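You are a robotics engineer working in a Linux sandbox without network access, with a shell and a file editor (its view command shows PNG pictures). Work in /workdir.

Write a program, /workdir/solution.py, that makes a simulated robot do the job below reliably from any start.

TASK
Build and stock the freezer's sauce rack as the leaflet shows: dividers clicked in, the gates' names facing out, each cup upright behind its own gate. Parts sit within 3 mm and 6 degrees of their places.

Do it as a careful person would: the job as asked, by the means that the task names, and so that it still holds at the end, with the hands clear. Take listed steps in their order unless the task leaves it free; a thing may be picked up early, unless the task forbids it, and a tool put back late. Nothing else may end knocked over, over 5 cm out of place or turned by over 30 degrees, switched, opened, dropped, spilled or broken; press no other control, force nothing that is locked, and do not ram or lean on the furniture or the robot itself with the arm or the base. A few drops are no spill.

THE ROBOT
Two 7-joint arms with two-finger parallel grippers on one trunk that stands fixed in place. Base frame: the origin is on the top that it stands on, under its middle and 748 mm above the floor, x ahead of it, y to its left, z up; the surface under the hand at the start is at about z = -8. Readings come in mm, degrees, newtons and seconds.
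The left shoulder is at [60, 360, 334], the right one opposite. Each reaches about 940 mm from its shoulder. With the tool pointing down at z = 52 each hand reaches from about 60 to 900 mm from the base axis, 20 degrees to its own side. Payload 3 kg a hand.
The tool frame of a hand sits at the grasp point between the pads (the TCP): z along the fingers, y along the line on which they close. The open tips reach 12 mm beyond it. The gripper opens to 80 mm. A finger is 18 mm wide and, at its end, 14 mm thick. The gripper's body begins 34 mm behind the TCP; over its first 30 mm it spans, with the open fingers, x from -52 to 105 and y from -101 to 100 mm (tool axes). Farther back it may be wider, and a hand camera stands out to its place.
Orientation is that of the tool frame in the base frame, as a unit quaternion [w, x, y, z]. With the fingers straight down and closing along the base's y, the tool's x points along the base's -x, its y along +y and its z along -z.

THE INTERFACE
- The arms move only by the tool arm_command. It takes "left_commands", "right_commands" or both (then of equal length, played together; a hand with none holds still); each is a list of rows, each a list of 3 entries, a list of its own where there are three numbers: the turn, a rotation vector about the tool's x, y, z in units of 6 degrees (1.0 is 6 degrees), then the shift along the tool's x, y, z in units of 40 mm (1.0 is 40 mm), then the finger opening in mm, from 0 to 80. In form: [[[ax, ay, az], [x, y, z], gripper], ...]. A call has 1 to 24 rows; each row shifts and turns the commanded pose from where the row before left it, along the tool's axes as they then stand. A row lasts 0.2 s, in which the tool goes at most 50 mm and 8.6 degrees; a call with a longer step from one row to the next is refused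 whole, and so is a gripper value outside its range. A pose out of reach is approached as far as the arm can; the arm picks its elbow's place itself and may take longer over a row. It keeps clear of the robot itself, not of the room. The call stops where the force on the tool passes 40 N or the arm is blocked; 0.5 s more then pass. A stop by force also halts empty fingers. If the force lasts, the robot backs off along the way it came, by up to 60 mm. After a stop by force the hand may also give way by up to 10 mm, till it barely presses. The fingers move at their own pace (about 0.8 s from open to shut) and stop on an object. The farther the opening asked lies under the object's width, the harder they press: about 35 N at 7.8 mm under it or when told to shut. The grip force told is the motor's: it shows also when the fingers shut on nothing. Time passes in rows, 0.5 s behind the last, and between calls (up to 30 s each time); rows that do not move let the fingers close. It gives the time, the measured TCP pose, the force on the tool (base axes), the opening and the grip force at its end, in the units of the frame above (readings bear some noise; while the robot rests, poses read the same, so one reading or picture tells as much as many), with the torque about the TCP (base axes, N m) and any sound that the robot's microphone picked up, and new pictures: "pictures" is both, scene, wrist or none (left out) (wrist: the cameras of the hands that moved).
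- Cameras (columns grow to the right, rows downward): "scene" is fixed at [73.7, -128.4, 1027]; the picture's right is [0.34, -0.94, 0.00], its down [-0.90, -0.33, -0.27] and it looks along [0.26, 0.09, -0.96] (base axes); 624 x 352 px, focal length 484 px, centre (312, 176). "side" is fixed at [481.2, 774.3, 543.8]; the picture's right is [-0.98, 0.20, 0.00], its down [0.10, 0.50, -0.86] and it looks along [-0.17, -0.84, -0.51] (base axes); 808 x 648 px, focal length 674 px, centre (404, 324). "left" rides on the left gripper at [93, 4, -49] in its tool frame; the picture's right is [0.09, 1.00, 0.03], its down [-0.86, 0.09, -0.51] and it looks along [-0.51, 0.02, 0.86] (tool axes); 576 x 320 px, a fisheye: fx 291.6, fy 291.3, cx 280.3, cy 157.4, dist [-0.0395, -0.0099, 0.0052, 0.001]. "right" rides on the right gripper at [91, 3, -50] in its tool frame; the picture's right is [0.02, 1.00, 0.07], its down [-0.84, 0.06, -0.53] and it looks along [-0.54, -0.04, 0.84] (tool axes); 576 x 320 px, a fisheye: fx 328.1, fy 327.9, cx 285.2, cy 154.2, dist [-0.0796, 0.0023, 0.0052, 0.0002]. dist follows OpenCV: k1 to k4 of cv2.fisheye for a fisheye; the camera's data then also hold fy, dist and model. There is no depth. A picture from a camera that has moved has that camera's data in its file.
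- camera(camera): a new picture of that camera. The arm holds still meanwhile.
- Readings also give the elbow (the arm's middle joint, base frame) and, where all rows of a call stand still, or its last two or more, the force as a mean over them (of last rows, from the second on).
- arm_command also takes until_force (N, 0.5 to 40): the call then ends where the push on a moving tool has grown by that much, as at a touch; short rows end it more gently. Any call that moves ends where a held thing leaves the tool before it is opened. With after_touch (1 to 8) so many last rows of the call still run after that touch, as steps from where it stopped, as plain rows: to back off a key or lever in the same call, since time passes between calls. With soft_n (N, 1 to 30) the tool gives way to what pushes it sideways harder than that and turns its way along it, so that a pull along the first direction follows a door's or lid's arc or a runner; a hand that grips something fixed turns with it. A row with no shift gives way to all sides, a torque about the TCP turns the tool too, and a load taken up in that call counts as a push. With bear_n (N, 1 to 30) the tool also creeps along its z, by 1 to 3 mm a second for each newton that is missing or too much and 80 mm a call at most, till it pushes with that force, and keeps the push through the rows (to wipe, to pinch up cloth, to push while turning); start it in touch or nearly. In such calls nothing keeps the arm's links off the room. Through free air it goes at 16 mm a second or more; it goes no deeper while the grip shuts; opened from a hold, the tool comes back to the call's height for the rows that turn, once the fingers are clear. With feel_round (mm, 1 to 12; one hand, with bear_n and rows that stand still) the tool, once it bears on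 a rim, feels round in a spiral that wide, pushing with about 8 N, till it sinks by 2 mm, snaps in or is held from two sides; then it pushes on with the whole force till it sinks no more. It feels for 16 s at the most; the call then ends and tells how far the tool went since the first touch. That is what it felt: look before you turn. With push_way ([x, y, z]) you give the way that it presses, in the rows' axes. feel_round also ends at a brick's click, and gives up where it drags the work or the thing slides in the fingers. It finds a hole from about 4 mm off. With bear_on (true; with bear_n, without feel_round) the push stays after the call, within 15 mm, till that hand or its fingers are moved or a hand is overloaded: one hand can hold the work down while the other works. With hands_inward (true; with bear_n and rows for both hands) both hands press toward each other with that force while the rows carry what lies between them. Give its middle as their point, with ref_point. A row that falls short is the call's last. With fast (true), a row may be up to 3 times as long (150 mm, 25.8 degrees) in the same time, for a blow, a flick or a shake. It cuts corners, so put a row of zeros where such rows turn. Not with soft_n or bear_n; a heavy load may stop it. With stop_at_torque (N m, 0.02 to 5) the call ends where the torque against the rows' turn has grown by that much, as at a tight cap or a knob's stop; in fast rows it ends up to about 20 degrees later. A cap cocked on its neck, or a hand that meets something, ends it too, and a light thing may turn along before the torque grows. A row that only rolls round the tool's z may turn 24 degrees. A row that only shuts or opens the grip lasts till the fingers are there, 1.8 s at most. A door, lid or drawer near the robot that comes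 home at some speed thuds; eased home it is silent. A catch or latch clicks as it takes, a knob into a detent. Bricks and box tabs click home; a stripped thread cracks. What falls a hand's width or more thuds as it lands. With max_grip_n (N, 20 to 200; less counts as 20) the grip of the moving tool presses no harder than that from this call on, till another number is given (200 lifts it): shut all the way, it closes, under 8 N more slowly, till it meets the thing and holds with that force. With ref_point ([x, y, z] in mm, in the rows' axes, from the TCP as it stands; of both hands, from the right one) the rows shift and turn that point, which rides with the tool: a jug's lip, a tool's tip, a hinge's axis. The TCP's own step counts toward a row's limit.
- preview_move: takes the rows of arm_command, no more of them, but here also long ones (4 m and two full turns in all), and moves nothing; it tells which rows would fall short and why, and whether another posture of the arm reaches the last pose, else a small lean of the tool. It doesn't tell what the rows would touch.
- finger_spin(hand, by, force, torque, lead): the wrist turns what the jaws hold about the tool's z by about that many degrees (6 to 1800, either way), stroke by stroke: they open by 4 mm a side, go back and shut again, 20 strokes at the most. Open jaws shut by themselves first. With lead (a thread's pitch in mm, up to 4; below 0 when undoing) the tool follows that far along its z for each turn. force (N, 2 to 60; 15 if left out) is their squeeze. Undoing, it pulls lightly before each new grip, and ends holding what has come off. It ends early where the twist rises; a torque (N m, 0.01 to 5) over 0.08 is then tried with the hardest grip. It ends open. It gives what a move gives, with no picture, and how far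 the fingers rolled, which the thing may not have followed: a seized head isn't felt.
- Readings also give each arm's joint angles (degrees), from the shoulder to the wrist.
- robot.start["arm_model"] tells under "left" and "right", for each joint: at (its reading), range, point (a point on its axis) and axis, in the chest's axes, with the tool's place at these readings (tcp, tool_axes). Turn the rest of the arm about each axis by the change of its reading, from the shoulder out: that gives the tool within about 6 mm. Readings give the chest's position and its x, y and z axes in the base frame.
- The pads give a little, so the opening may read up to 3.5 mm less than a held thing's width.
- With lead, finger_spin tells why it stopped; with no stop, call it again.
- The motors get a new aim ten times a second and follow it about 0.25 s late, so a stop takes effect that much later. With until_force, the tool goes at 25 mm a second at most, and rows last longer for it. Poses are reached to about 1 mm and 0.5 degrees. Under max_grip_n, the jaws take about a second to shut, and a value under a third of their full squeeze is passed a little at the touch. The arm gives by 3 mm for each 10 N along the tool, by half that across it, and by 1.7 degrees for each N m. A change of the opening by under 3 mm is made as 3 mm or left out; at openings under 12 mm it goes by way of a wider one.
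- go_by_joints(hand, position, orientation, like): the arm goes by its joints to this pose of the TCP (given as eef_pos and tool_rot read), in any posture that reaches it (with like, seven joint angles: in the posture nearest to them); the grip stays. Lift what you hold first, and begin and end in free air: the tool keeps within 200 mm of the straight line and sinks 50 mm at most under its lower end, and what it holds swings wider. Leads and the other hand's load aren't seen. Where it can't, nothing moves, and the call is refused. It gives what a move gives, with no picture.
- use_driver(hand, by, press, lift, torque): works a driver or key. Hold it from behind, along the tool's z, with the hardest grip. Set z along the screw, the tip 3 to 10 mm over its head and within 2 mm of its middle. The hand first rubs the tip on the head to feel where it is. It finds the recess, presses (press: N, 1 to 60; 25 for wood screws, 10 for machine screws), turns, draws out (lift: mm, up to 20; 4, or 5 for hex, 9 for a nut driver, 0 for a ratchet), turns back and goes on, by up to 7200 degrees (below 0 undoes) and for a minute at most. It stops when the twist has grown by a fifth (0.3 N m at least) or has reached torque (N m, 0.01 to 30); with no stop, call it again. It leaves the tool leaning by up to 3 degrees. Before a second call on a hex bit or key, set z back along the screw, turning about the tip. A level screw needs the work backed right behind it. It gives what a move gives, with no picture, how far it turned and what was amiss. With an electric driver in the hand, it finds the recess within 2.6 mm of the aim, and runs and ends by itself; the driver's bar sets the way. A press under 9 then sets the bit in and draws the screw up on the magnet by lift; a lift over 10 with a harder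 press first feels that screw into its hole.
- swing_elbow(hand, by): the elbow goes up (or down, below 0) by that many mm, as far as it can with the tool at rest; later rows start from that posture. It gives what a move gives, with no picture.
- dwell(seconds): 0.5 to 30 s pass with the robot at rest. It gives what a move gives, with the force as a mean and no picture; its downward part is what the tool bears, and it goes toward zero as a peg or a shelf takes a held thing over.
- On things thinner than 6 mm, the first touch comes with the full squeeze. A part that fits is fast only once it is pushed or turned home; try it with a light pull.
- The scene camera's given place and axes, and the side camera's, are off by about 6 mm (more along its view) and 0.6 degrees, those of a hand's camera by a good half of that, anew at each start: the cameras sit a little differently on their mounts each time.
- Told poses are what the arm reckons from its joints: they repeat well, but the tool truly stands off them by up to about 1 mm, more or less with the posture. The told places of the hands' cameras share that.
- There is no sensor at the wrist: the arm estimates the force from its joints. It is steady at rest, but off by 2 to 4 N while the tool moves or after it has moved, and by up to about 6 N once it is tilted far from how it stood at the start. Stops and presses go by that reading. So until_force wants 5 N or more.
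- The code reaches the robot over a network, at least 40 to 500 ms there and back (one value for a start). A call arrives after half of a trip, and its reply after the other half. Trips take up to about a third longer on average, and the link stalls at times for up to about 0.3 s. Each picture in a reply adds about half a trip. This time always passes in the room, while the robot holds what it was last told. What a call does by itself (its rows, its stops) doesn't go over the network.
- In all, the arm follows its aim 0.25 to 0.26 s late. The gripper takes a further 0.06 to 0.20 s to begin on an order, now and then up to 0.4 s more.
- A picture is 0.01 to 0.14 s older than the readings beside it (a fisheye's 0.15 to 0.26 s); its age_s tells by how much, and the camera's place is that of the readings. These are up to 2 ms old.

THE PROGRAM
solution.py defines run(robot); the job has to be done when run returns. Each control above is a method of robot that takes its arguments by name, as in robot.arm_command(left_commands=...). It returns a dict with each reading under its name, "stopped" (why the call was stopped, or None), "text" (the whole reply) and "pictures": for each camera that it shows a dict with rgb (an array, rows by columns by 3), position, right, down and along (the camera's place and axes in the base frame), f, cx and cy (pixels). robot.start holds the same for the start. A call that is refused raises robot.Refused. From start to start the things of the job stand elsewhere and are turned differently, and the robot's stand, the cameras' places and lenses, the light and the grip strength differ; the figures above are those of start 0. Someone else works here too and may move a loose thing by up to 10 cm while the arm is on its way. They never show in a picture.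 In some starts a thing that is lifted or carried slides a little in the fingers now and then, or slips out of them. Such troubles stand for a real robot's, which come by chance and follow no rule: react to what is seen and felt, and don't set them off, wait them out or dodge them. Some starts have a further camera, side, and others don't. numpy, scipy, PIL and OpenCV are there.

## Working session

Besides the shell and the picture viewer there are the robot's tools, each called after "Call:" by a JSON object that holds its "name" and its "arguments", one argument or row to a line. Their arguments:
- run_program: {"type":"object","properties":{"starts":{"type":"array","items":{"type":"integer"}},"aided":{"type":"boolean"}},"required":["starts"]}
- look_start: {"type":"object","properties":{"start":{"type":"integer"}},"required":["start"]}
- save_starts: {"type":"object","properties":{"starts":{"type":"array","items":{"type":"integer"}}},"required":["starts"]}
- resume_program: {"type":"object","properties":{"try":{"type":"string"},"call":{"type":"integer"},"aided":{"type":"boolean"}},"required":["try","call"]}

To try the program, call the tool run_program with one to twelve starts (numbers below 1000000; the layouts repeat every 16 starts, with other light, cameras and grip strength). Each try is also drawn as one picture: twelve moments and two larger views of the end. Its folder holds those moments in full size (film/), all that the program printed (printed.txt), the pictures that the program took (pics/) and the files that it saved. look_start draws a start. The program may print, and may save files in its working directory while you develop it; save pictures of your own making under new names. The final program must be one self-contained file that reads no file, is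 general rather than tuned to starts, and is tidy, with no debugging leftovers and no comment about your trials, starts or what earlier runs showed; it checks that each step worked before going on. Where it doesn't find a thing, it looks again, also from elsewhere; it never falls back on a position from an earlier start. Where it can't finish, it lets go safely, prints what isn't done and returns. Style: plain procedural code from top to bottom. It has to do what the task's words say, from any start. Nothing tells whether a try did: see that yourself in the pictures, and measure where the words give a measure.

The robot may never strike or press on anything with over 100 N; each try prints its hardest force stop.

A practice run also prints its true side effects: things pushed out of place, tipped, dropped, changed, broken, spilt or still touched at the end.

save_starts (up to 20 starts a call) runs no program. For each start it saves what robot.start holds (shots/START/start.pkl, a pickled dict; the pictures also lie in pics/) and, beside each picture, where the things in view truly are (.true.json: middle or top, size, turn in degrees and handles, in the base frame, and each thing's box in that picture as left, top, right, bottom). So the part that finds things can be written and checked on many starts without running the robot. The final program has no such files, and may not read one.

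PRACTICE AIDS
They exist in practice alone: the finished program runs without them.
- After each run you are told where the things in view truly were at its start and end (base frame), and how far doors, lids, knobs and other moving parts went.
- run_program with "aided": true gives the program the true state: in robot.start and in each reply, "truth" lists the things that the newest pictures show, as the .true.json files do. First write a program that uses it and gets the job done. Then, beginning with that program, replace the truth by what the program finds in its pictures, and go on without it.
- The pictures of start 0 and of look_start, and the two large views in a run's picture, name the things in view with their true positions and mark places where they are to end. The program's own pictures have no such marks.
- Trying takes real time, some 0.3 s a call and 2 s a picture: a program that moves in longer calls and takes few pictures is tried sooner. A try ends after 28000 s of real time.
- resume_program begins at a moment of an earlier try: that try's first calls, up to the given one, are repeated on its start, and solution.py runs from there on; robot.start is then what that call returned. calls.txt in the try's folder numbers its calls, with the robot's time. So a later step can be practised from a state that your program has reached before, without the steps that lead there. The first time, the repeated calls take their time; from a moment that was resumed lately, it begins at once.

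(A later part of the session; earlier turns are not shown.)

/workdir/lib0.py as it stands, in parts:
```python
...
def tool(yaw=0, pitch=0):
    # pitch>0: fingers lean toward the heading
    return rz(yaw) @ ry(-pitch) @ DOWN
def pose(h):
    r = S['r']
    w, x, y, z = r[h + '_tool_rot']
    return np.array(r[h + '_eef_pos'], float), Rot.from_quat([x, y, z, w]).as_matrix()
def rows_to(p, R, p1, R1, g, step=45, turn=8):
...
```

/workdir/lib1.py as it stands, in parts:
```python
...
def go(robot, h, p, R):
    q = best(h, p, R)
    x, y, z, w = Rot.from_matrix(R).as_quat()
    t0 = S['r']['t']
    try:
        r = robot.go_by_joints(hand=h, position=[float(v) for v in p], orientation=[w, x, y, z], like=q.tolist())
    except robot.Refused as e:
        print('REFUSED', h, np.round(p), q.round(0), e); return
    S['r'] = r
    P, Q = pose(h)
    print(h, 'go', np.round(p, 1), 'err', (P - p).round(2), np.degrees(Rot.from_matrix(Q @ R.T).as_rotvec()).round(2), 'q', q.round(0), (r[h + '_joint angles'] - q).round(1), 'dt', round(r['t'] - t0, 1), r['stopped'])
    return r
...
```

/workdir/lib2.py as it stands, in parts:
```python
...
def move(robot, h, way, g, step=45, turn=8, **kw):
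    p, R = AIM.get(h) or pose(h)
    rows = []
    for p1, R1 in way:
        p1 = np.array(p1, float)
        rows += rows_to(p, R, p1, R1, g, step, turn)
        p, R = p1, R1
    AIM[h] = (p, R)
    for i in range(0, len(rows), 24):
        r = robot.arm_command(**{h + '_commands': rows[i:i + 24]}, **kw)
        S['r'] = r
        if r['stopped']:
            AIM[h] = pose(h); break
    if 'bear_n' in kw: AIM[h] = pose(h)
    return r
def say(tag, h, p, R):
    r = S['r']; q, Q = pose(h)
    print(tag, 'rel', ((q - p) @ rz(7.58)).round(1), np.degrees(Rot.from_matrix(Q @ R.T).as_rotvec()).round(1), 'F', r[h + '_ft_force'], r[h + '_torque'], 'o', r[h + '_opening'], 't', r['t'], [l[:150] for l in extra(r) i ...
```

View /workdir/v/a.png

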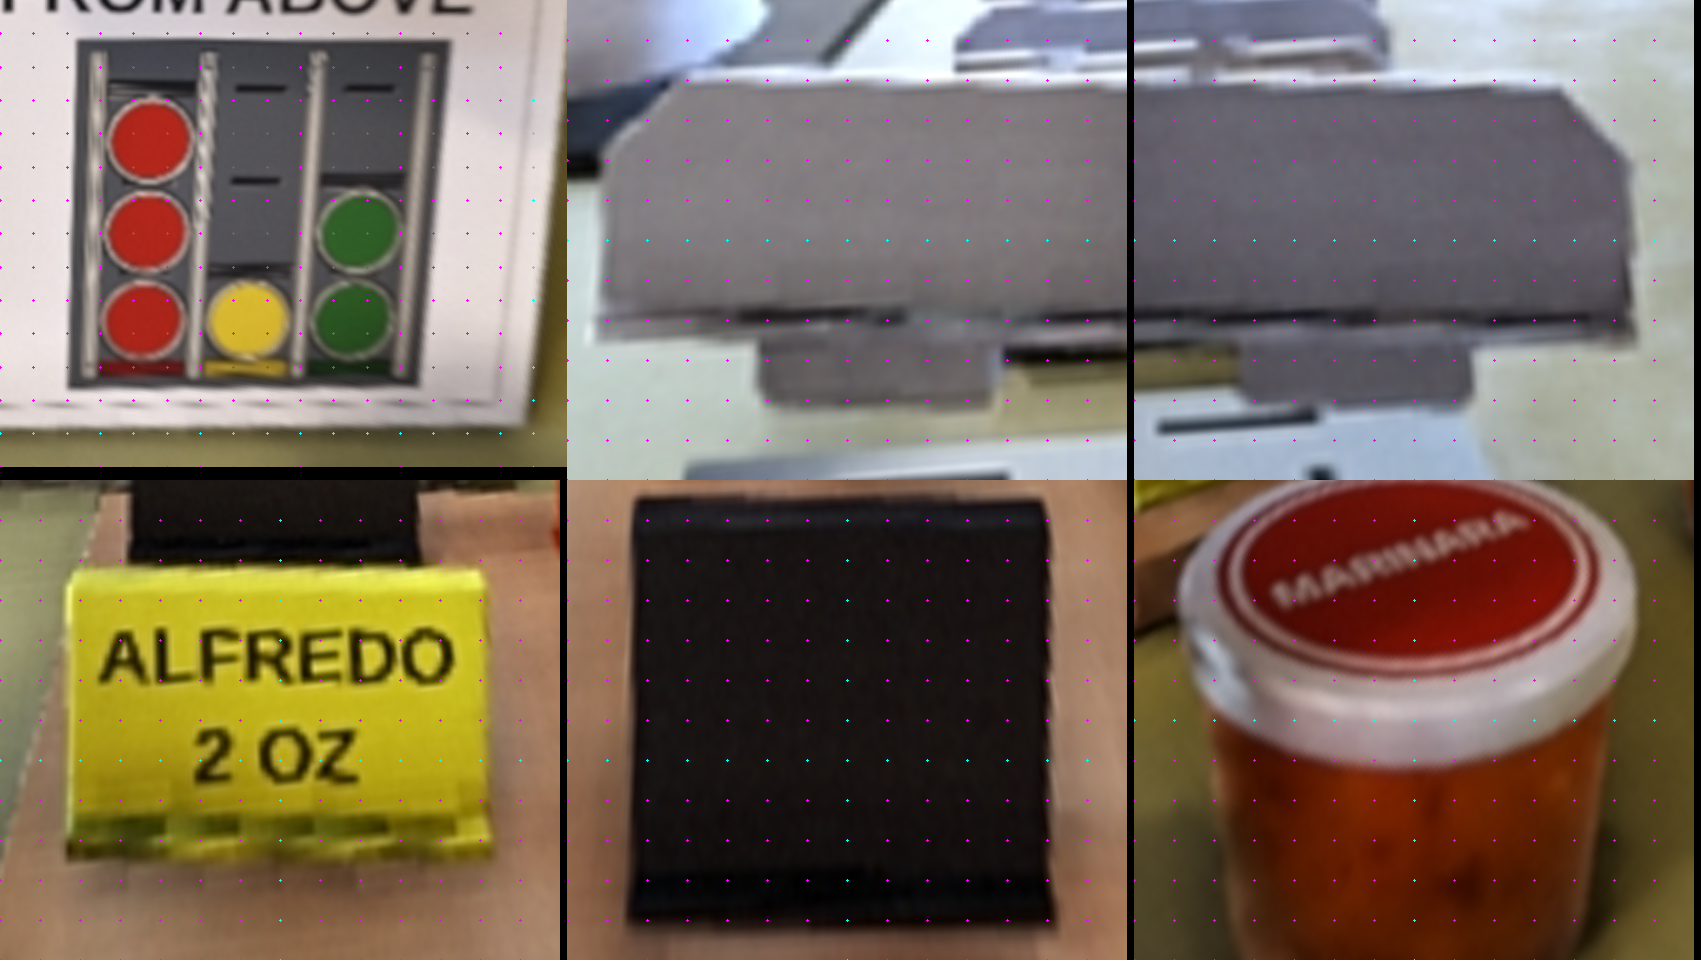

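```bash
mkdir -p /workdir/src; cd /workdir/src; cat > p0_head.py <<'EOF'
"""Builds and stocks the sauce rack: dividers, gates, back stops, then cups.

Lengths are in mm, angles in degrees. The rack's measures below are nominal; the true ones are these
times the scale that is measured on the plate's slots.
"""
import cv2
import numpy as np
from scipy.optimize import least_squares, minimize
from scipy.spatial.transform import Rotation

HANDS = ("left", "right")
SIDE = {"left": 1, "right": -1}
OTHER = {"left": "right", "right": "left"}
UP = np.array([0.0, 0.0, 1.0])

# The plate's frame: origin in the middle gate's slot, u toward the back, v to the left.
LANE = 63.0
CROSS_SLOTS_U = (0.0, 61.0, 116.4, 171.8)
DIVIDER_SLOTS_U = (26.7, 160.3)
CUPS_U = (30.5, 85.9, 141.3)
SLOTS = np.array([[u, v * LANE, 0] for u in CROSS_SLOTS_U for v in (1, 0, -1)]
                 + [[u, v * LANE, 0] for u in DIVIDER_SLOTS_U for v in (1.5, 0.5, -0.5, -1.5)])
SLOT_YAWS = np.array([90] * 12 + [0] * 8)
PLATE_THICKNESS = 13.3

# Length and height (without the tab) of the flat parts.
PANEL = {"divider": (200.5, 30.5), "gate": (51.5, 31.3), "stop": (51.5, 45.7)}
WALL, FOOT, TAB = 3.9, 9.5, 9.5
CUP_RADIUS, CUP_HEIGHT, LABEL_RADIUS = 26.7, 40.0, 22.0

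# The arm: links in their own frames, joint ranges, and the signs of the mirrored readings.
UPPER_ARM, FOREARM, WRIST = np.array([[82.5, 0, 316], [-82.5, 0, 384], [-88, 0, 207]])
JOINT_MIN = np.array([-164, -99, -164, 6, -164, -33, -209])
JOINT_MAX = np.array([164, 99, 164, 174, 164, 179, 119])
JOINT_SIGN = {"left": np.array([-1, 1, -1, 1, -1, 1, -1]), "right": np.ones(7)}
FINGER_TIP, FINGER_THICKNESS, FINGER_WIDTH = 12.0, 14.0, 18.0

state = {}


class Unfinished(Exception):
    """A step that could not be done."""


# ---------------------------------------------------------------- geometry

def turn(axis, degrees):
    """Rotation matrices about axis 0, 1 or 2."""
    angle = np.radians(degrees)
    i, j = (axis + 1) % 3, (axis + 2) % 3
    matrix = np.zeros(np.shape(angle) + (3, 3))
    matrix[..., axis, axis] = 1
    matrix[..., i, i] = matrix[..., j, j] = np.cos(angle)
    matrix[..., j, i] = np.sin(angle)
    matrix[..., i, j] = -np.sin(angle)
    return matrix


def norm(vectors):
    return np.linalg.norm(vectors, axis=-1)


def wrap(degrees, period=360):
    return (degrees + period / 2) % period - period / 2


def heading(yaw):
    return turn(2, yaw)[..., 0]


def yaw_of(vector):
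    return np.degrees(np.arctan2(vector[1], vector[0]))


def tool_down(yaw, lean=0.0):
    """The tool with its fingers down, leaning toward the heading along which its camera looks."""
    return turn(2, yaw) @ turn(1, 180.0 - lean)


def on_plate(u, v, height=0.0):
    return state["origin"] + state["scale"] * turn(2, state["yaw"]) @ [u, v, height]


def table_z():
    return state["origin"][2] - state["scale"] * PLATE_THICKNESS


EOF
cat > p1_cam.py <<'EOF'
# ---------------------------------------------------------------- cameras

def lens_gain(view, angle):
    return np.polyval([*view["dist"][::-1], 1], angle ** 2)


def project(view, points):
    """Pixels of points that are given in the base frame."""
    local = (points - view["position"]) @ view["axes"].T
    radius = np.hypot(local[..., 0], local[..., 1]) + 1e-9
    angle = np.minimum(np.arctan2(radius, local[..., 2]), 1.5)
    spread = (angle * lens_gain(view, angle) if view.get("model") == "fisheye" else np.tan(angle)) / radius
    return [view["cx"], view["cy"]] + local[..., :2] * spread[..., None] * [view["f"], view.get("fy", view["f"])]


def unproject(view, pixels, z):
    """The points at height z that these pixels show."""
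    flat = (pixels - [view["cx"], view["cy"]]) / [view["f"], view.get("fy", view["f"])]
    radius = norm(flat)[..., None] + 1e-9
    angle = np.arctan(radius)
    if view.get("model") == "fisheye":
        for _ in range(15):
            angle = radius / lens_gain(view, angle)
    rays = np.concatenate([flat / radius * np.sin(angle), np.cos(angle)], -1) @ view["axes"]
    return view["position"] + rays * (z - view["position"][2]) / rays[..., 2:]


def in_picture(view, pixels):
    rows, columns = view["rgb"].shape[:2]
    return ((pixels > 1) & (pixels < [columns - 2, rows - 2])).all(-1)


def colours_at(view, points):
    """The picture's colours at a two-dimensional array of points."""
    pixels = project(view, points).astype(np.float32)
    return cv2.remap(view["rgb"], pixels, None, cv2.INTER_LINEAR, borderMode=cv2.BORDER_REPLICATE)


def level_grid(middle, half_x, half_y, step):
    x, y = np.meshgrid(np.arange(-half_x, half_x + step / 2, step),
                       np.arange(-half_y, half_y + step / 2, step), indexing="ij")
    return middle + np.stack([x, y, np.zeros_like(x)], -1)


def remount(view, error):
    """The view with its camera shifted (error[:3]) and turned (error[3:]) in its own axes."""
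    axes = Rotation.from_rotvec(error[3:], degrees=True).as_matrix().T @ view["axes"]
    return dict(view, position=view["position"] + error[:3] @ view["axes"], axes=axes)


def take_view(robot, camera):
    robot.dwell(seconds=0.5)
    picture = robot.camera(camera=camera)["pictures"][camera]
    view = dict(picture, camera=camera, rgb=picture["rgb"].astype(np.float32),
                position=np.array(picture["position"], float),
                axes=np.array([picture["right"], picture["down"], picture["along"]], float))
    return remount(view, state["mount"][camera])


EOF
cat > p2_arm.py <<'EOF'
# ---------------------------------------------------------------- the arms' model

def link_frames(hand, joints):
    """Origin and axes of shoulder, upper arm, elbow, wrist and tool."""
    q = np.moveaxis(joints * JOINT_SIGN[hand], -1, 0)
    shoulder = state["shoulder"][hand]
    first = turn(2, q[0])
    upper = first @ turn(1, q[1]) @ turn(2, q[2])
    elbow = shoulder + upper @ UPPER_ARM
    lower = upper @ turn(1, q[3])
    wrist = elbow + lower @ FOREARM
    rolled = lower @ turn(2, q[4])
    bent = rolled @ turn(1, q[5])
    return [(shoulder, first), (shoulder, upper), (elbow, lower), (wrist, rolled),
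            (wrist + bent @ WRIST, bent @ turn(2, q[6]))]


def postures(hand, position, axes):
    """All joint angles that give a tool pose, in small steps of the last joint."""
    last = np.arange(JOINT_MIN[6], JOINT_MAX[6], 2.0) * JOINT_SIGN[hand][6]
    q7 = np.tile(last, 2)
    bent = axes @ turn(2, -q7)
    span = position - bent @ WRIST - state["shoulder"][hand]
    a, b = norm(UPPER_ARM), norm(FOREARM)
    offset = np.arctan2(UPPER_ARM[0], UPPER_ARM[2]) - np.arctan2(FOREARM[0], FOREARM[2])
    with np.errstate(invalid="ignore"):
        q4 = np.degrees(np.arccos((norm(span) ** 2 - a * a - b * b) / (2 * a * b)) + offset)
        before = turn(1, -q4) @ UPPER_ARM + FOREARM
        after = np.einsum("nij,ni->nj", bent, span)
        q5 = np.degrees(np.arcsin(-after[:, 1] / before[:, 0]))
        q5[len(last):] = wrap(180 - q5[len(last):])
        q6 = wrap(np.degrees(np.arctan2(before[:, 0] * np.cos(np.radians(q5)), before[:, 2])
                             - np.arctan2(after[:, 0], after[:, 2])))
        upper = bent @ turn(1, -q6) @ turn(2, -q5) @ turn(1, -q4)
        found = []
        for sign in (1, -1):
            first_three = np.degrees([np.arctan2(sign * upper[:, 1, 2], sign * upper[:, 0, 2]),
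                                      sign * np.arccos(upper[:, 2, 2]),
                                      np.arctan2(sign * upper[:, 2, 1], -sign * upper[:, 2, 0])])
            found.append(np.column_stack([*first_three, q4, q5, q6, q7]) * JOINT_SIGN[hand])
    joints = np.vstack(found)
    return joints[joint_margins(joints).min(1) > 2.5]


def joint_margins(joints):
    return np.minimum(joints - JOINT_MIN, JOINT_MAX - joints)


def awkwardness(joints):
    """Grows near the joints' ends and as the elbow or forearm rolls out of the arm's plane."""
    tight = np.maximum(0, 1 - joint_margins(joints) / [40, 40, 40, 12, 25, 18, 30])
    return 20 * (tight ** 2).sum(-1) + (joints / 90) ** 2 @ [2, 8, 5, 0, 2, 0, 0]


# Spheres (link, centre, radius) that cover the arm; those of the hand come last.
SPHERES = ([(0, (0, y, 0), 66) for y in (-55, 55)] + [(1, (0, 0, z), 60) for z in (130, 220)]
           + [(2, (0, y, 0), 66) for y in (-45, 45)]
           + [(3, centre, 58) for centre in ((0, 0, -290), (0, 20, -200), (0, 65, -100), (0, 70, 0), (0, 0, 0))]
           + [(4, (0, 0, z), 50) for z in (-235, -180, -130)] + [(4, (65, 0, -125), 25)]
           + [(4, (0, y, -62), 36) for y in (-72, -36, 0, 36, 72)] + [(4, (-30, 0, -70), 28)]
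           + [(4, (93, 3, -58), 24), (4, (0, -35, -8), 20), (4, (0, 35, -8), 20)])
RADII = np.array([radius for _, _, radius in SPHERES])
OF_HAND = np.array([link == 4 for link, _, _ in SPHERES])


def sphere_centres(frames):
    return np.stack([frames[link][0] + frames[link][1] @ centre for link, centre, _ in SPHERES], -2)


def gap_to_post(points, top, radius):
    offset = points - top
    offset[..., 2] = np.maximum(offset[..., 2], 0)
    return norm(offset) - radius


def clearance(hand, joints, travelling=True):
    """How far postures stay from the room, the leaflet and the robot; travelling, also from the work."""
    frames = link_frames(hand, joints)
    centres = sphere_centres(frames)
    radii, of_hand = RADII, OF_HAND
    if travelling:
        load = frames[4][0][:, None] + state["load"][hand] @ np.swapaxes(frames[4][1], 1, 2)
        centres = np.concatenate([centres, load], 1)
        radii = np.r_[RADII, np.zeros(load.shape[1])]
        of_hand = np.r_[OF_HAND, np.ones(load.shape[1], bool)]
    other = sphere_centres(link_frames(OTHER[hand], joint_angles(OTHER[hand])))
    foot, yaw, half_width = state["leaflet"]
    x, y, z = np.moveaxis((centres - foot) @ turn(2, yaw), -1, 0)
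    gaps = [np.maximum.reduce([0.6 * z - 0.8 * x, np.abs(y) - half_width, z - 260]) - 5,
            680 - np.abs(centres[..., 1]), 460 - np.abs(centres[..., 0] - 320),
            gap_to_post(centres, [15, 0, 70], 65), gap_to_post(centres, [-20, 0, 900], 60),
            gap_to_post(centres, state["shoulder"][OTHER[hand]], 80),
            (norm(centres[:, :, None] - other) - RADII).min(-1) - 25]
    if travelling:
        gaps.append(centres[..., 2] - state["clutter_z"])
    gap = (np.minimum.reduce(gaps) - radii).min(-1)
    own = np.minimum(gap_to_post(centres[:, of_hand], state["shoulder"][hand], 70),
                     (norm(centres[:, of_hand, None] - centres[:, None, :4]) - RADII[:4]).min(-1) - 10)
    return np.minimum(gap, (own - radii[of_hand]).min(-1))


def free_legs(hand, starts, ends, least):
    """Which straight joint moves keep that much clearance."""
    starts, ends = np.broadcast_arrays(np.atleast_2d(starts), np.atleast_2d(ends))
    free = np.ones(len(starts), bool)
    for part in (1, 0.5, 0.25, 0.75, *np.arange(0.03, 1, 0.06)):
        if free.any():
            free[free] = clearance(hand, starts[free] + part * (ends - starts)[free]) >= least
    return free


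def joint_route(hand, start, goal):
    """Postures to pass on the way to the goal, the goal included; None where no way is found."""
    least = min(0, clearance(hand, np.array([start, goal])).min() - 2)
    if free_legs(hand, start, goal, least)[0]:
        return [goal]
    random = np.random.default_rng(0)
    for spread in (10, 20, 40):
        vias = start + random.uniform(0, 1, (500, 1)) * (goal - start) + random.normal(0, spread, (500, 7))
        vias = np.clip(vias, JOINT_MIN + 4, JOINT_MAX - 4)
        vias = vias[link_frames(hand, vias)[4][1][:, 2, 2] < -0.75]
        vias = vias[np.argsort(norm(vias - start) + norm(vias - goal))]
        first, last = free_legs(hand, start, vias, least), free_legs(hand, goal, vias, least)
        if (first & last).any():
            return [vias[first & last][0], goal]
        for via in vias[first][:30]:
            onward = vias[last][free_legs(hand, via, vias[last], least)]
            if len(onward):
                return [via, onward[0], goal]
    return None


def ranked_postures(hand, options):
    """Options (cost, high pose, low pose or None) as (whole cost, option, high posture), best first."""
    ranked = []
    for option in options:
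        extra, high, low = option
        joints, costs = usable_postures(hand, high, True)
        if low is not None and len(joints):
            below, below_costs = usable_postures(hand, low, False)
            change = joints[:, None] - below
            change[..., 0] += 0.9 * change[..., 2]
            change[..., 2] *= 0.3
            costs = costs + (below_costs + (norm(change) / 30) ** 4).min(1, initial=np.inf)
        costs = costs + norm(joints - joint_angles(hand)) / 100
        for branch in (joints[:, 4] < -70, np.abs(joints[:, 4]) <= 70, joints[:, 4] > 70):
            if branch.any() and costs[branch].min() < 150:
                ranked.append((extra + costs[branch].min(), option, joints[branch][costs[branch].argmin()]))
    return sorted(ranked, key=lambda entry: entry[0])


def usable_postures(hand, pose, travelling):
    joints = postures(hand, *pose)
    gaps = clearance(hand, joints, travelling)
    costs = awkwardness(joints) + 0.4 * np.maximum(0, 25 - gaps)
    return joints[gaps > 0], costs[gaps > 0]


# ---------------------------------------------------------------- moving

def joint_angles(hand):
    return np.array(state["reading"][hand + "_joint angles"], float)


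def measured_pose(hand):
    w, x, y, z = state["reading"][hand + "_tool_rot"]
    return np.array(state["reading"][hand + "_eef_pos"], float), Rotation.from_quat([x, y, z, w]).as_matrix()


def opening(hand):
    return state["reading"][hand + "_opening"]


def rows_between(start, goal, grip, step):
    shift = goal[0] - start[0]
    spin = Rotation.from_matrix(start[1].T @ goal[1]).as_rotvec(degrees=True)
    count = int(max(1, np.ceil(norm(shift) / step), np.ceil(norm(spin) / 6)))
    rows = []
    for index in range(count):
        axes = start[1] @ Rotation.from_rotvec(spin * index / count, degrees=True).as_matrix()
        rows.append([(spin / count / 6).tolist(), (shift @ axes / count / 40).tolist(), float(grip)])
    return rows


def move(robot, hand, position=None, axes=None, grip=None, step=20, **options):
    """Moves the tool in a straight line, step mm a row. Tells whether it went without a stop."""
    start = state["aim"][hand]
    goal = (start[0] if position is None else position, start[1] if axes is None else axes)
    if grip is not None:
        state["grip"][hand] = grip
    rows = rows_between(start, goal, state["grip"][hand], step)
    for first in range(0, len(rows), 24):
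        state["reading"] = robot.arm_command(**{hand + "_commands": rows[first:first + 24]}, **options)
        state["heard"] += str(state["reading"].get("heard", ""))
        if state["reading"]["stopped"] or "out of reach" in state["reading"]["text"]:
            state["aim"][hand] = measured_pose(hand)
            return False
    state["aim"][hand] = goal
    return True


def go_to_posture(robot, hand, joints):
    position, axes = link_frames(hand, joints)[4]
    x, y, z, w = Rotation.from_matrix(axes).as_quat().tolist()
    try:
        state["reading"] = robot.go_by_joints(hand=hand, position=position.tolist(), orientation=[w, x, y, z],
                                              like=joints.tolist())
    except robot.Refused:
        return False
    arrived = not state["reading"]["stopped"] and norm(measured_pose(hand)[0] - position) < 4
    state["aim"][hand] = (position, axes) if arrived else measured_pose(hand)
    return arrived


def travel(robot, hand, goal):
    """Brings the arm to a posture, in pieces along which the tool goes nearly straight."""
    here = joint_angles(hand)
    route = joint_route(hand, here, goal)
    if route is None:
        return False
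    while route:
        track = link_frames(hand, np.linspace(here, route[0], 9))[4][0]
        bulge = norm(track - np.linspace(track[0], track[-1], 9)).max()
        if bulge > 120 or track[:, 2].min() < track[[0, -1], 2].min() - 30:
            route.insert(0, (here + route[0]) / 2)
        elif go_to_posture(robot, hand, route[0]):
            here = route.pop(0)
        else:
            return False
    return True


def approach(robot, hand, options):
    """Goes to the high pose of the best option whose low pose the arm can go on to, and returns that option."""
    park(robot, OTHER[hand])
    for _, option, joints in ranked_postures(hand, options)[:8]:
        if not travel(robot, hand, joints):
            continue
        if option[2] is None:
            return option
        rows = rows_between(option[1], option[2], state["grip"][hand], 20)
        if "short" not in robot.preview_move(**{hand + "_commands": rows})["text"]:
            return option
    return None


def park(robot, hand):
    rest = np.array([-8.0, -28, 0, 140, 0, 68, -8])
    if np.abs(joint_angles(hand) - rest).max() > 5 and not travel(robot, hand, rest):
        raise Unfinished(f"the {hand} arm can't get out of the way")


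def view_pose(hand, target, distance, yaw, slant):
    """The tool pose from which the hand's camera sees a target along a heading, slant degrees off the vertical."""
    place, along = state["camera_on_tool"][hand]
    axes = tool_down(yaw, slant - np.degrees(np.arctan2(-along[0], along[2])))
    return target - axes @ (place + distance * along), axes


def look(robot, hand, target, distance, yaws, slant):
    """A view of the target along one of these headings, from farther off or more steeply if it has to be."""
    options = [(back / 8 + steeper, view_pose(hand, target, distance + back, yaw, slant - steeper), None)
               for yaw in yaws for back in (0, 50, 100) for steeper in (0, 8)]
    return [take_view(robot, hand)] if approach(robot, hand, options) else []


def nearer_hand(point):
    return "left" if point[1] > 0 else "right"


EOF
cat > p3_plate.py <<'EOF'
# ---------------------------------------------------------------- the plate and the cameras' mounts

def dark_bars(view, grid, step):
    """Middle, yaw and length of each slot-like dark mark that the view shows on a level grid."""
    grey = colours_at(view, grid).mean(-1)
    ground = cv2.medianBlur(grey.astype(np.uint8), int(8 / step) * 2 + 1)
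    dark = (grey < 0.6 * ground) & in_picture(view, project(view, grid))
    count, labels, stats, _ = cv2.connectedComponentsWithStats(dark.astype(np.uint8))
    bars = []
    for label in range(1, count):
        left, top, columns, rows, area = stats[label]
        if 40 < area * step ** 2 < 220:
            box = np.s_[top:top + rows, left:left + columns]
            points = grid[box][labels[box] == label]
            spreads, directions = np.linalg.eigh(np.cov(points[:, :2].T))
            width, length = np.sqrt(12 * np.abs(spreads))
            if 22 < length < 36 and width < 7:
                bars.append([*points.mean(0), yaw_of(directions[:, 1]), length])
    return np.array(bars).reshape(-1, 5)


def match_slots(bars, slots, yaw, within):
    """Index pairs of slots and of the bars that lie on them."""
    gaps = norm(slots[:, None, :2] - bars[:, :2])
    fits = (gaps < within) & (np.abs(wrap(SLOT_YAWS[:, None] + yaw - bars[:, 3], 180)) < 12)
    return np.nonzero(fits)


def spot_plate(view):
    """Origin, yaw and scale of the slot pattern in a view, or None."""
    bars = dark_bars(view, level_grid(np.array([350.0, 0, 8]), 300, 500, 1), 1)
    model, seen = SLOTS[:, :2] @ [1, 1j], bars[:, :2] @ [1, 1j]
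    most, best = 14, None
    for bar in bars:
        for slot, flip in np.ndindex(len(SLOTS), 2):
            yaw, scale = bar[3] - SLOT_YAWS[slot] + 180 * flip, 1.0
            origin = bar[:3] - turn(2, yaw) @ SLOTS[slot]
            for within in (12, 6, 3):
                slots, marks = match_slots(bars, origin + scale * SLOTS @ turn(2, yaw).T, yaw, within)
                if len(slots) < 5:
                    break
                factor, shift = np.polyfit(model[slots], seen[marks], 1)
                origin, yaw, scale = np.array([shift.real, shift.imag, bar[2]]), np.angle(factor, True), abs(factor)
            if len(slots) > most:
                most, best = len(slots), (origin, yaw, scale)
    return best


def find_plate(robot):
    for x, y in ((330, 40), (330, -40), (330, 250), (330, -250), (450, 40), (230, -40)):
        for view in look(robot, nearer_hand((x, y)), np.array([x, y, 0.0]), 420, (0, -45, 45), 10):
            found = spot_plate(view)
            if found:
                state["origin"], state["yaw"], state["scale"] = found
                return
    raise Unfinished("the plate wasn't found")


def slot_sightings(view):
    """The slots that a view shows whole, and their pixels."""
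    bars = dark_bars(view, level_grid(on_plate(90, 0), 150, 150, 0.4), 0.4)
    if len(bars):
        bars = bars[np.abs(bars[:, 4] - np.median(bars[:, 4])) < 1.5]
    slots, marks = match_slots(bars, np.array([on_plate(*slot) for slot in SLOTS]), state["yaw"], 22)
    return slots, project(view, bars[marks, :3])


def fit_plate_and_mounts(views):
    """Adjusts the plate's pose and scale and the cameras' mounts till all views agree on the slots."""
    sightings = [(view, *slot_sightings(view)) for view in views]
    sightings = [sighting for sighting in sightings if len(sighting[1]) >= 8]
    if min(sum(view["camera"] == hand for view, _, _ in sightings) for hand in HANDS) < 4:
        return False

    def misfit(values):
        slots = values[:3] + values[4] * SLOTS @ turn(2, values[3]).T
        errors = values[5:].reshape(-1, 6)
        parts = [errors[:2] / [4, 4, 6, 0.4, 0.4, 0.4], errors[2:] / [0.3, 0.3, 0.3, 0.06, 0.06, 0.06]]
        for (view, seen, pixels), sway in zip(sightings, errors[2:]):
            mounted = remount(view, errors[HANDS.index(view["camera"])] + sway)
            parts.append((project(mounted, slots[seen]) - pixels) / 0.25)
        return np.concatenate([part.ravel() for part in parts])

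    guess = np.r_[state["origin"], state["yaw"], state["scale"], np.zeros(12 + 6 * len(sightings))]
    guess = least_squares(misfit, guess, x_scale="jac").x
    fit = least_squares(misfit, guess, x_scale="jac", loss="soft_l1", f_scale=2)
    if np.median(np.abs(fit.fun)) > 1.5:
        return False
    state["origin"], state["yaw"], state["scale"] = fit.x[:3], fit.x[3], fit.x[4]
    state["mount"].update(left=fit.x[5:11], right=fit.x[11:17])
    return True


def calibrate(robot):
    views = []
    for aside in (0, 20):
        for hand in HANDS:
            middle = on_plate(90, 0)
            outward = yaw_of(middle - state["shoulder"][hand])
            for distance, yaw, slant in ((400, -45, 10), (220, -50, 30), (230, 0, 45), (200, 40, 0),
                                         (220, 130, 30), (330, 130, 10)):
                views += look(robot, hand, middle, distance, [outward - SIDE[hand] * (yaw + aside)], slant)
        if fit_plate_and_mounts(views):
            state["clutter_z"] = on_plate(0, 0, PANEL["stop"][1])[2] + 8
            return
    raise Unfinished("the plate's slots couldn't be measured")


EOF
cat > aided_find.py <<'EOF'
# aided stand-ins
def truth(robot, word):
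    r = robot.camera(camera='scene'); r2 = robot.camera(camera='side')
    T = {(t['name'], tuple(t['centre'])): t for t in r['truth'] + r2['truth']}
    return [t for t in T.values() if word in t['name']]

def survey(robot):
    views = []
    for hand in HANDS:
        views += look(robot, hand, np.array([370., SIDE[hand] * 270, 0]), 450, [0], 8)
    return views

def read_leaflet(robot):
    look(robot, 'right', np.array([560., -120, 50]), 330, [0], 30)
    yaw = yaw_of(on_plate(90, 0)) + 6
    state['leaflet'] = (turn(2, yaw) @ [515, -70, -8], yaw, 215)
    return [('red', 3), ('yellow', 1), ('green', 2)]

def find_panels(robot):
    out = []
    for t in truth(robot, ''):
        kind = t['name'].split()[-1]
        if kind == 'cup': continue
        out.append(dict(kind=kind, colour=t['name'].split()[0], foot=np.array([*t['centre'][:2], t['centre'][2] + state['scale'] * (TAB - PANEL[kind][1]) / 2]), yaw=t['yaw'] - 90 * (kind == 'divider')))
    D = [p for p in out if p['kind'] == 'divider']; G = [p for p in out if p['kind'] != 'divider']
    c = np.mean([p['foot'] for p in G], 0) + 20 * UP; y = wrap(G[0]['yaw'] - 90, 180)
    look(robot, 'right', c, 230, [y], 38); look(robot, 'right', c, 220, [y], 0); look(robot, 'right', c, 230, [y + 180], 25)
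    c = np.mean([p['foot'] for p in D], 0) + 20 * UP; y = D[0]['yaw']
    look(robot, 'left', c, 230, [y - 90, y + 90], 0); look(robot, 'left', c, 230, [y - 90, y + 90], 30); look(robot, 'left', c, 280, [y], 0)
    return out

def find_cups(robot):
    return [dict(colour=t['name'].split()[0], lid=np.array([*t['centre'][:2], table_z() + CUP_HEIGHT * state['scale']])) for t in truth(robot, 'cup')]

EOF
cat > p5_job.py <<'EOF'
# ---------------------------------------------------------------- dividers, gates and back stops

PANEL_GRIP_DEPTH = 7.0
PANEL_OPENING = 18


def panel_options(kind, foot, yaws, leans):
    """Ways to stand over, and then to hold, a flat part whose foot is at this place."""
    hold = foot + (state["scale"] * PANEL[kind][1] - PANEL_GRIP_DEPTH) * UP
    above = hold + (state["clutter_z"] + 22 - foot[2]) * UP
    return [(abs(lean), (above, tool_down(yaw, lean)), (hold, tool_down(yaw, lean))) for yaw in yaws for lean in leans]


def yaw_and_lean(axes):
    yaw = yaw_of(axes[:, 1]) - 90
    return yaw, np.degrees(np.arcsin(axes[:, 2] @ heading(yaw)))


def seat_options(panel, grasp_axes, seat, seat_yaw):
    yaw, lean = yaw_and_lean(grasp_axes)
    flips = (0,) if panel["kind"] == "gate" else (0, 180)
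    return panel_options(panel["kind"], seat, [seat_yaw + yaw - panel["yaw"] + flip for flip in flips], [lean])


def holds_panel(hand):
    return 1.5 < opening(hand) < 7


def pick_panel(robot, hand, panel, seat, seat_yaw):
    options = []
    park(robot, OTHER[hand])
    for cost, above, hold in panel_options(panel["kind"], panel["foot"], (panel["yaw"], panel["yaw"] + 180),
                                           (0, -10, 10, -20, 20)):
        onward = ranked_postures(hand, seat_options(panel, hold[1], seat, seat_yaw))
        if onward:
            options.append((onward[0][0], above, hold))
    move(robot, hand, grip=PANEL_OPENING)
    chosen = approach(robot, hand, options)
    if not chosen:
        raise Unfinished(f"a {panel['kind']} is out of reach")
    _, above, hold = chosen
    move(robot, hand, hold[0] + 25 * UP)
    if not move(robot, hand, hold[0], step=5, until_force=12):
        raise Unfinished("touched")
    move(robot, hand, grip=0, max_grip_n=200)
    move(robot, hand, hold[0] + 15 * UP, step=4)
    move(robot, hand, above[0])
    half = state["scale"] * PANEL[panel["kind"]][0] / 2 * heading(panel["yaw"])
    state["load"][hand] = (panel["foot"] - TAB * UP + [half, -half] - hold[0]) @ hold[1]
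    return hold[1]


def feel_into_slot(robot, hand, home, yaw):
    """Lowers the held part at its place, then at places round it, till its tabs sink into the slots."""
    tab = state["scale"] * TAB
    offsets = sorted(((along, across) for along in np.arange(-8, 8.1, 2) for across in (0, -1.4, 1.4)),
                     key=lambda offset: np.hypot(offset[0], 2.5 * offset[1]))
    rim = home[2] + tab
    for along, across in offsets:
        spot = home + turn(2, yaw) @ [along, across, 0]
        move(robot, hand, np.r_[spot[:2], rim + 6])
        move(robot, hand, spot + 2 * UP, step=2, until_force=8)
        depth = measured_pose(hand)[0][2]
        if not holds_panel(hand):
            return False
        if depth < rim - 0.5 * tab:
            return True
        rim = max(rim, depth)
        move(robot, hand, np.r_[spot[:2], rim + 6], step=5)
    return False


def fit_panel(robot, panel, seat, seat_yaw):
    hand = nearer_hand(panel["foot"])
    grasp_axes = pick_panel(robot, hand, panel, seat, seat_yaw)
    take_view(robot, hand)
    chosen = approach(robot, hand, seat_options(panel, grasp_axes, seat, seat_yaw))
    if not chosen:
        raise Unfinished("seat out of reach")
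    _, above, home = chosen
    take_view(robot, hand)
    state["heard"] = ""
    if not feel_into_slot(robot, hand, home[0], seat_yaw):
        raise Unfinished("not in")
    move(robot, hand, np.r_[measured_pose(hand)[0][:2], home[0][2] - 9], step=1.5)
    move(robot, hand, measured_pose(hand)[0] - UP, step=3)
    move(robot, hand, grip=12)
    state["load"][hand] = np.zeros((0, 3))
    move(robot, hand, above[0])
    take_view(robot, hand)


# ---------------------------------------------------------------- cups

CUP_GRIP_DEPTH = 8.0


def finger_room(lid, yaw, gap, obstacles):
    """The room between the fingers, open by gap round a lid, and obstacles (x, y, radius)."""
    if not len(obstacles):
        return np.inf
    obstacles = np.array(obstacles)
    local = np.abs((obstacles[:, :2] - lid[:2]) @ turn(2, yaw)[:2, :2])
    outside = np.maximum(local - [FINGER_WIDTH / 2, gap / 2 + FINGER_THICKNESS], 0)
    return (norm(outside) - obstacles[:, 2]).min()


def cup_options(lid, gap, obstacles, leans):
    options = []
    for yaw in np.arange(0, 360, 10) + state["yaw"]:
        room = finger_room(lid, yaw, gap, obstacles)
        for lean in leans:
            axes = tool_down(yaw, lean)
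            hold = lid - state["scale"] * CUP_GRIP_DEPTH * UP - FINGER_TIP * axes[:, 2]
            above = np.r_[hold[:2], state["clutter_z"] + CUP_HEIGHT + 16]
            if room > 0:
                options.append((2 * abs(lean) + 5 * max(0, 8 - room), (above, axes), (hold, axes)))
    return options


def stock_cup(robot, cup, cups, place, obstacles):
    hand = nearer_hand(cup["lid"])
    width = 2 * CUP_RADIUS * state["scale"]
    move(robot, hand, grip=width + 14)
    chosen = approach(robot, hand, cup_options(cup["lid"], width + 14, [(*c["lid"][:2], width / 2) for c in cups if c is not cup], (0, -10, 10)))
    if not chosen:
        print("cup out of reach"); return
    _, above, hold = chosen
    take_view(robot, hand)
    move(robot, hand, hold[0] + 15 * UP)
    if not move(robot, hand, hold[0], step=4, until_force=8):
        print("touched cup"); move(robot, hand, above[0]); return
    move(robot, hand, grip=0, max_grip_n=20)
    take_view(robot, hand)
    move(robot, hand, above[0], step=12)
    state["load"][hand] = (cup["lid"] - CUP_HEIGHT * UP + 20 * heading(np.arange(0, 360, 90)) - hold[0]) @ hold[1]
    chosen = approach(robot, hand, cup_options(place, width + 5, obstacles, [yaw_and_lean(hold[1])[1]]))
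    if not chosen:
        raise Unfinished("place out of reach")
    _, above, hold = chosen
    take_view(robot, hand)
    move(robot, hand, hold[0] + 50 * UP)
    move(robot, hand, hold[0] - 0.5 * UP, step=4, until_force=8)
    move(robot, hand, grip=width + 5)
    state["load"][hand] = np.zeros((0, 3))
    move(robot, hand, above[0], step=12)
    take_view(robot, hand)


# ---------------------------------------------------------------- the job

def begin(robot):
    start = robot.start
    state.clear()
    state.update(reading=start, heard="", clutter_z=80.0, leaflet=(np.array([470.0, 0, 0]), 0.0, 450),
                 mount={camera: np.zeros(6) for camera in start["pictures"]},
                 aim={}, grip={}, load={}, shoulder={}, camera_on_tool={})
    for hand in HANDS:
        position, axes = state["aim"][hand] = measured_pose(hand)
        picture = start["pictures"][hand]
        state["camera_on_tool"][hand] = ((picture["position"] - position) @ axes, picture["along"] @ axes)
        state["shoulder"][hand] = np.add(start["chest position"], start["arm_model"][hand]["point"][0])
        state["grip"][hand] = 80
        state["load"][hand] = np.zeros((0, 3))
    for hand in HANDS:
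        position = state["aim"][hand][0]
        move(robot, hand, np.array([min(position[0], 560), position[1], 380]), step=40)


def do_job(robot):
    begin(robot)
    find_plate(robot)
    calibrate(robot)
    lanes = read_leaflet(robot)
    survey(robot)
    panels = find_panels(robot)
    dividers = sorted([p for p in panels if p["kind"] == "divider"], key=lambda p: p["foot"][1])
    for panel, v in zip(dividers, (-1.5, -0.5, 0.5, 1.5)):
        fit_panel(robot, panel, on_plate(np.mean(DIVIDER_SLOTS_U), v * LANE), state["yaw"])
    for (colour, count), v in zip(lanes, (1, 0, -1)):
        fit_panel(robot, [p for p in panels if p["colour"] == colour][0], on_plate(0, v * LANE), state["yaw"] - 90)
    for (colour, count), v, panel in zip(lanes, (1, 0, -1), [p for p in panels if p["kind"] == "stop"]):
        fit_panel(robot, panel, on_plate(CROSS_SLOTS_U[count], v * LANE), state["yaw"] - 90)
    look(robot, "right", np.array([280., -280, 0]), 450, [0], 0)
    park(robot, "right")
    cups = find_cups(robot)
    obstacles = [(*on_plate(CROSS_SLOTS_U[count], v * LANE + w)[:2], WALL / 2) for (_, count), v in zip(lanes, (1, 0, -1)) for w in np.linspace(-24, 24, 13)]
    for (colour, count), v in sorted(zip(lanes, (1, 0, -1)), key=lambda lane: lane[0][1]):
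        for u, cup in zip(CUPS_U[:count], [c for c in cups if c["colour"] == colour]):
            place = on_plate(u, v * LANE, CUP_HEIGHT)
            stock_cup(robot, cup, cups, place, obstacles)
            cups = [c for c in cups if c is not cup]
            obstacles.append((*place[:2], CUP_RADIUS * state["scale"]))
    look(robot, "right", on_plate(90, 0, 20), 280, [state["yaw"]], 5)
    look(robot, "right", on_plate(50, 0, 20), 260, [state["yaw"]], 40)
    park(robot, "right")


def run(robot):
    try:
        do_job(robot)
    except Unfinished as reason:
        print("Not done:", reason)
EOF
cat > dev.py <<'EOF'


# ---- development recorder
import pickle as _pk, time as _tm, sys as _sys, traceback as _tb, builtins as _bi
_LOG = open('log.txt', 'w')
def dbg(*a):
    _bi.print(*a, file=_LOG); _LOG.flush()
def print(*a):
    _bi.print(*a); dbg('PRINT', *a)
np.set_printoptions(suppress=True, linewidth=200, precision=2)
class _Spy:
    def __init__(s, robot):
        s.r = robot; s.start = robot.start; s.Refused = robot.Refused; s.n = 0; s.rec = []
    def __getattr__(s, name):
        def call(**kw):
            f = _sys._getframe(1); st = []
            while f and f.f_code.co_name != 'run':
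                st.append(f.f_code.co_name); f = f.f_back
            where = '<'.join(x for x in st if x not in ('move', 'go_to_posture', 'travel', 'do_job', 'take_view'))
            try:
                r = getattr(s.r, name)(**kw)
            except s.Refused as e:
                dbg(s.n, 'REFUSED', name, where, np.round(kw.get('like', 0)), e); raise
            s.n += 1
            h = kw.get('hand') or ('left' if 'left_commands' in kw else 'right')
            ex = [l[:160] for l in r['text'].split('\n') if not l.startswith(('left_', 'right_', 'chest', 't:', 'taken')) and 'joints allow' not in l]
            if name == 'camera':
                p = dict(r['pictures'][kw['camera']])
                s.rec.append(dict(n=s.n, where=where, camera=kw['camera'], pic=p, truth=r.get('truth'), reading={k: v for k, v in state['reading'].items() if k not in ('pictures', 'truth')}))
                dbg(s.n, 'camera', kw['camera'], where)
            elif name == 'preview_move':
                dbg(s.n, 'preview', where, ex)
            elif name != 'dwell':
                dbg(s.n, r['t'], name[:3], h[0], where, r[h + '_eef_pos'], 'F', r[h + '_ft_force'], 'o', r[h + '_opening'], r[h + '_grasp_force'], 'q', np.round(r[h + '_joint angles']).astype(int).tolist(), ex or '')
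            elif ex: dbg(s.n, 'dwell', ex)
            return r
        return call
_run = run
def run(robot):
    spy = _Spy(robot); t0 = _tm.time(); c0 = _tm.process_time()
    try:
        _run(spy)
    except Exception:
        dbg(_tb.format_exc()); raise
    finally:
        dbg('real', _tm.time() - t0, 'cpu', _tm.process_time() - c0, {k: state.get(k) for k in ('origin', 'yaw', 'scale', 'mount', 'leaflet')})
        _pk.dump(dict(rec=spy.rec, state={k: v for k, v in state.items() if k != 'reading'}), open('rec.pkl', 'wb'))
EOF
cd ..; cat src/p0_head.py src/p1_cam.py src/p2_arm.py src/p3_plate.py src/aided_find.py src/p5_job.py > sol.py
cat > t2.py <<'EOF'
from sol import *
import json,glob,pickle,time
np.set_printoptions(suppress=True,linewidth=200,precision=0)
rest=[-8.0, -28, 0, 140, 0, 68, -8]
state.update(reading={h+'_joint angles':rest for h in HANDS},shoulder={h:np.array([60,360*SIDE[h],334.]) for h in HANDS},load={h:np.zeros((0,3)) for h in HANDS},clutter_z=61,leaflet=(np.array([530.,0,0]),8,215),scale=1.0,origin=np.array([231,-10,6.]),yaw=8)
print(link_frames('right',np.array(rest))[4][0])
for i in range(16):
    T={}
    for f in glob.glob(f'shots/{i}/pics/*.true.json'):
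        for t in json.load(open(f))['things']: T[(t['name'],tuple(t['centre']))]=t
    for t in T.values():
        k=t['name'].split()[-1];c=np.array(t['centre']);h=nearer_hand(c);t0=time.time()
        rad=norm(c[:2]-state['shoulder'][h][:2])
        if rad>(170 if k=='cup' else 230): continue
        if k=='cup': o=cup_options(np.r_[c[:2],33],68,[(*u['centre'][:2],27) for u in T.values() if 'cup' in u['name'] and u is not t],(0,-10,10))
        else: y=t['yaw']-90*(k=='divider');o=panel_options(k,np.r_[c[:2],6],(y,y+180),(0,-10,10,-20,20))
        r=ranked_postures(h,o)
        print(i,k,c,round(rad),len(r),r and (round(r[0][0]),np.array(yaw_and_lean(r[0][1][1][1])),r[0][2],len(joint_route(h,np.array(rest),r[0][2]) or [])),round(time.time()-t0,1))
EOF
python3 t2.py
```

```text
[ 456. -416.  377.]
2 divider [267. 379.  23.] 208 12 (25, array([-167.,    0.]), array([  77.,   14.,  -95.,  163., -142.,  -23.,  -41.]), 1) 0.0
2 divider [276. 337.  23.] 217 12 (25, array([-168.,    0.]), array([-72.,  14.,  91., 161., 141., -23.,  67.]), 1) 0.0
3 cup [ 198. -294.   11.] 153 32 (67, array([-142.,   10.]), array([-56.,  15.,  95., 165., 149., -30.,  31.]), 1) 0.2
4 divider [260. 346.  16.] 200 12 (29, array([52.,  0.]), array([-82.,  14.,  99., 164., 142., -22., -75.]), 1) 0.0
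5 cup [ 175. -453.   13.] 148 28 (69, array([-222.,   10.]), array([  47.,   17.,  -97.,  166., -149.,  -30.,  -39.]), 1) 0.2
6 divider [288. 373.  24.] 228 10 (24, array([-154.,    0.]), array([  69.,   14.,  -84.,  159., -143.,  -24.,  -23.]), 1) 0.0
7 cup [ 150. -478.   14.] 148 26 (69, array([-242.,   10.]), array([  32.,   17.,  -97.,  166., -148.,  -30.,  -35.]), 1) 0.2
7 cup [ 198. -275.   14.] 162 82 (58, array([-172.,    0.]), array([ -19.,  -11.,   41.,  169., -160.,  -21.,   -5.]), 1) 0.3
8 cup [ 214. -404.   11.] 160 80 (60, array([-162.,    0.]), array([ 31., -10., -38., 169., 161., -20.,  -7.]), 1) 0.2
8 cup [ 185. -267.   11.] 156 42 (65, array([-132.,   10.]), array([-44.,  15.,  94., 164., 150., -30.,  31.]), 1) 0.2
8 divider [274. 310.  15.] 220 14 (24, array([-170.,    0.]), array([-64.,  14.,  89., 161., 142., -23.,  71.]), 1) 0.0
9 cup [ 197. -332.   19.] 140 2 (89, array([-122.,   10.]), array([ 77.,  -4., -48., 167., 161., -26., -11.]), 1) 0.1
10 cup [ 211. -412.   19.] 160 46 (63, array([-222.,   10.]), array([  58.,   13.,  -92.,  164., -150.,  -30.,  -21.]), 1) 0.2
12 cup [ 185. -329.   17.] 129 0 [] 0.1
13 cup [ 178. -307.   19.] 129 0 [] 0.1
14 cup [ 206. -290.   13.] 162 81 (58, array([-172.,    0.]), array([ -24.,  -11.,   41.,  169., -160.,  -21.,  -11.]), 1) 0.3
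15 cup [ 219. -353.   18.] 159 46 (64, array([-152.,   10.]), array([-75.,  14.,  93., 164., 148., -30.,  21.]), 1) 0.2
```

```bash
cd /workdir; cat sol.py src/dev.py > solution.py
```

```text
(no output)
```

Call:
{"name": "run_program", "arguments": {
  "starts": [0],
  "aided": true
}}

```text
start 0: the program ran to its end; ended at 194 s after 157 calls; force stops 0; side effects: lane divider0 is still touched; picture: runs/007_start0/film.png
truly, at the start (base frame, mm): red marinara gate middle [513.0, -260.0, 18.0], turned 101.0 degrees; black back stop middle [502.0, -182.0, 25.0], turned 98.0 degrees; red marinara cup middle [375.0, -282.0, 13.0], turned -88.0 degrees; red marinara cup middle [352.0, -171.0, 13.0], turned -93.0 degrees; red marinara cup middle [376.0, -367.0, 13.0], turned -75.0 degrees; yellow alfredo gate middle [444.0, -190.0, 18.0], turned -82.0 degrees; black back stop middle [455.0, -268.0, 25.0], turned -78.0 degrees; yellow alfredo cup middle [230.0, -278.0, 13.0], turned -10.0 degrees; green pesto gate middle [524.0, -338.0, 18.0], turned 98.0 degrees; black back stop middle [465.0, -346.0, 25.0], turned -82.0 degrees; green pesto cup middle [311.0, -407.0, 13.0], turned -111.0 degrees; green pesto cup middle [195.0, -156.0, 13.0], turned 93.0 degrees; white divider middle [316.0, 314.0, 17.0], turned 92.0 degrees; white divider middle [317.0, 269.0, 17.0], turned 92.0 degrees; white divider middle [319.0, 224.0, 17.0], turned 92.0 degrees; white divider middle [320.0, 178.0, 17.0], turned 91.0 degrees
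truly, at the end (base frame, mm): red marinara gate middle [513.0, -260.0, 18.0], turned 101.0 degrees; black back stop middle [502.0, -182.0, 25.0], turned 98.0 degrees; red marinara cup middle [375.0, -282.0, 13.0], turned -88.0 degrees; red marinara cup middle [352.0, -171.0, 13.0], turned -93.0 degrees; red marinara cup middle [376.0, -367.0, 13.0], turned -75.0 degrees; yellow alfredo gate middle [444.0, -190.0, 18.0], turned -82.0 degrees; black back stop middle [455.0, -268.0, 25.0], turned -78.0 degrees; yellow alfredo cup middle [230.0, -278.0, 13.0], turned -10.0 degrees; green pesto gate middle [524.0, -338.0, 18.0], turned 98.0 degrees; black back stop middle [465.0, -346.0, 25.0], turned -82.0 degrees; green pesto cup middle [311.0, -407.0, 13.0], turned -111.0 degrees; green pesto cup middle [195.0, -156.0, 13.0], turned 93.0 degrees; white divider middle [410.0, 78.0, 157.0], turned 39.0 degrees; white divider middle [322.0, 34.0, 17.0], turned 98.0 degrees; white divider middle [331.0, -31.0, 17.0], turned 97.0 degrees; white divider middle [339.0, -95.0, 17.0], turned 98.0 degrees
Not done: seat out of reach
```

```bash
cd /workdir; d=$(ls -d runs/* | tail -1); wc -l $d/log.txt; grep -E "REFUSED|preview|PRINT|reach" $d/log.txt | cut -c1-250 | head; tail -4 $d/log.txt | cut -c1-500
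```

```text
127 runs/007_start0/log.txt
78 preview approach<pick_panel<fit_panel ['every row is in reach']
87 preview approach<fit_panel ['every row is in reach']
100 preview approach<pick_panel<fit_panel ['every row is in reach']
109 preview approach<fit_panel ['every row is in reach']
122 preview approach<pick_panel<fit_panel ['every row is in reach']
131 preview approach<fit_panel ['every row is in reach']
145 preview approach<pick_panel<fit_panel ['every row is in reach']
152 REFUSED go_by_joints approach<fit_panel [ -3.  -5.  37. 159.  75. -10.  52.] it found no way there; nothing moved
152 REFUSED go_by_joints approach<fit_panel [  5.  -7.  32. 161.  66.  -4. -50.] it found no way there; nothing moved
152 REFUSED go_by_joints approach<fit_panel [-52.  20.  90. 151.  46. -10.   8.] it found no way there; nothing moved
153 193.3 go_ l approach<fit_panel [406.4, 84.5, 168.1] F [0.0, -1.1, 0.0] o 4.0 34.3 q [-44, 24, 92, 147, 101, -14, 67] 
153 REFUSED go_by_joints approach<fit_panel [-53.  44.  85. 156. -71.  47. 101.] it found no way there; nothing moved
PRINT Not done: seat out of reach
real 178.3974573612213 cpu 4.290147446 {'origin': array([231.78, -10.48,   6.2 ]), 'yaw': np.float64(7.590918799398559), 'scale': np.float64(1.0299115300958113), 'mount': {'scene': array([0., 0., 0., 0., 0., 0.]), 'right': array([-0.19,  0.56,  2.47,  0.12,  0.24,  0.  ]), 'left': array([-1.02,  0.62, -5.02,  0.29, -0.  ,  0.3 ]), 'side': array([0., 0., 0., 0., 0., 0.])}, 'leaflet': (array([519.57, -12.95,  -8.  ]), np.float64(6.312844092394235), 215)}
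```

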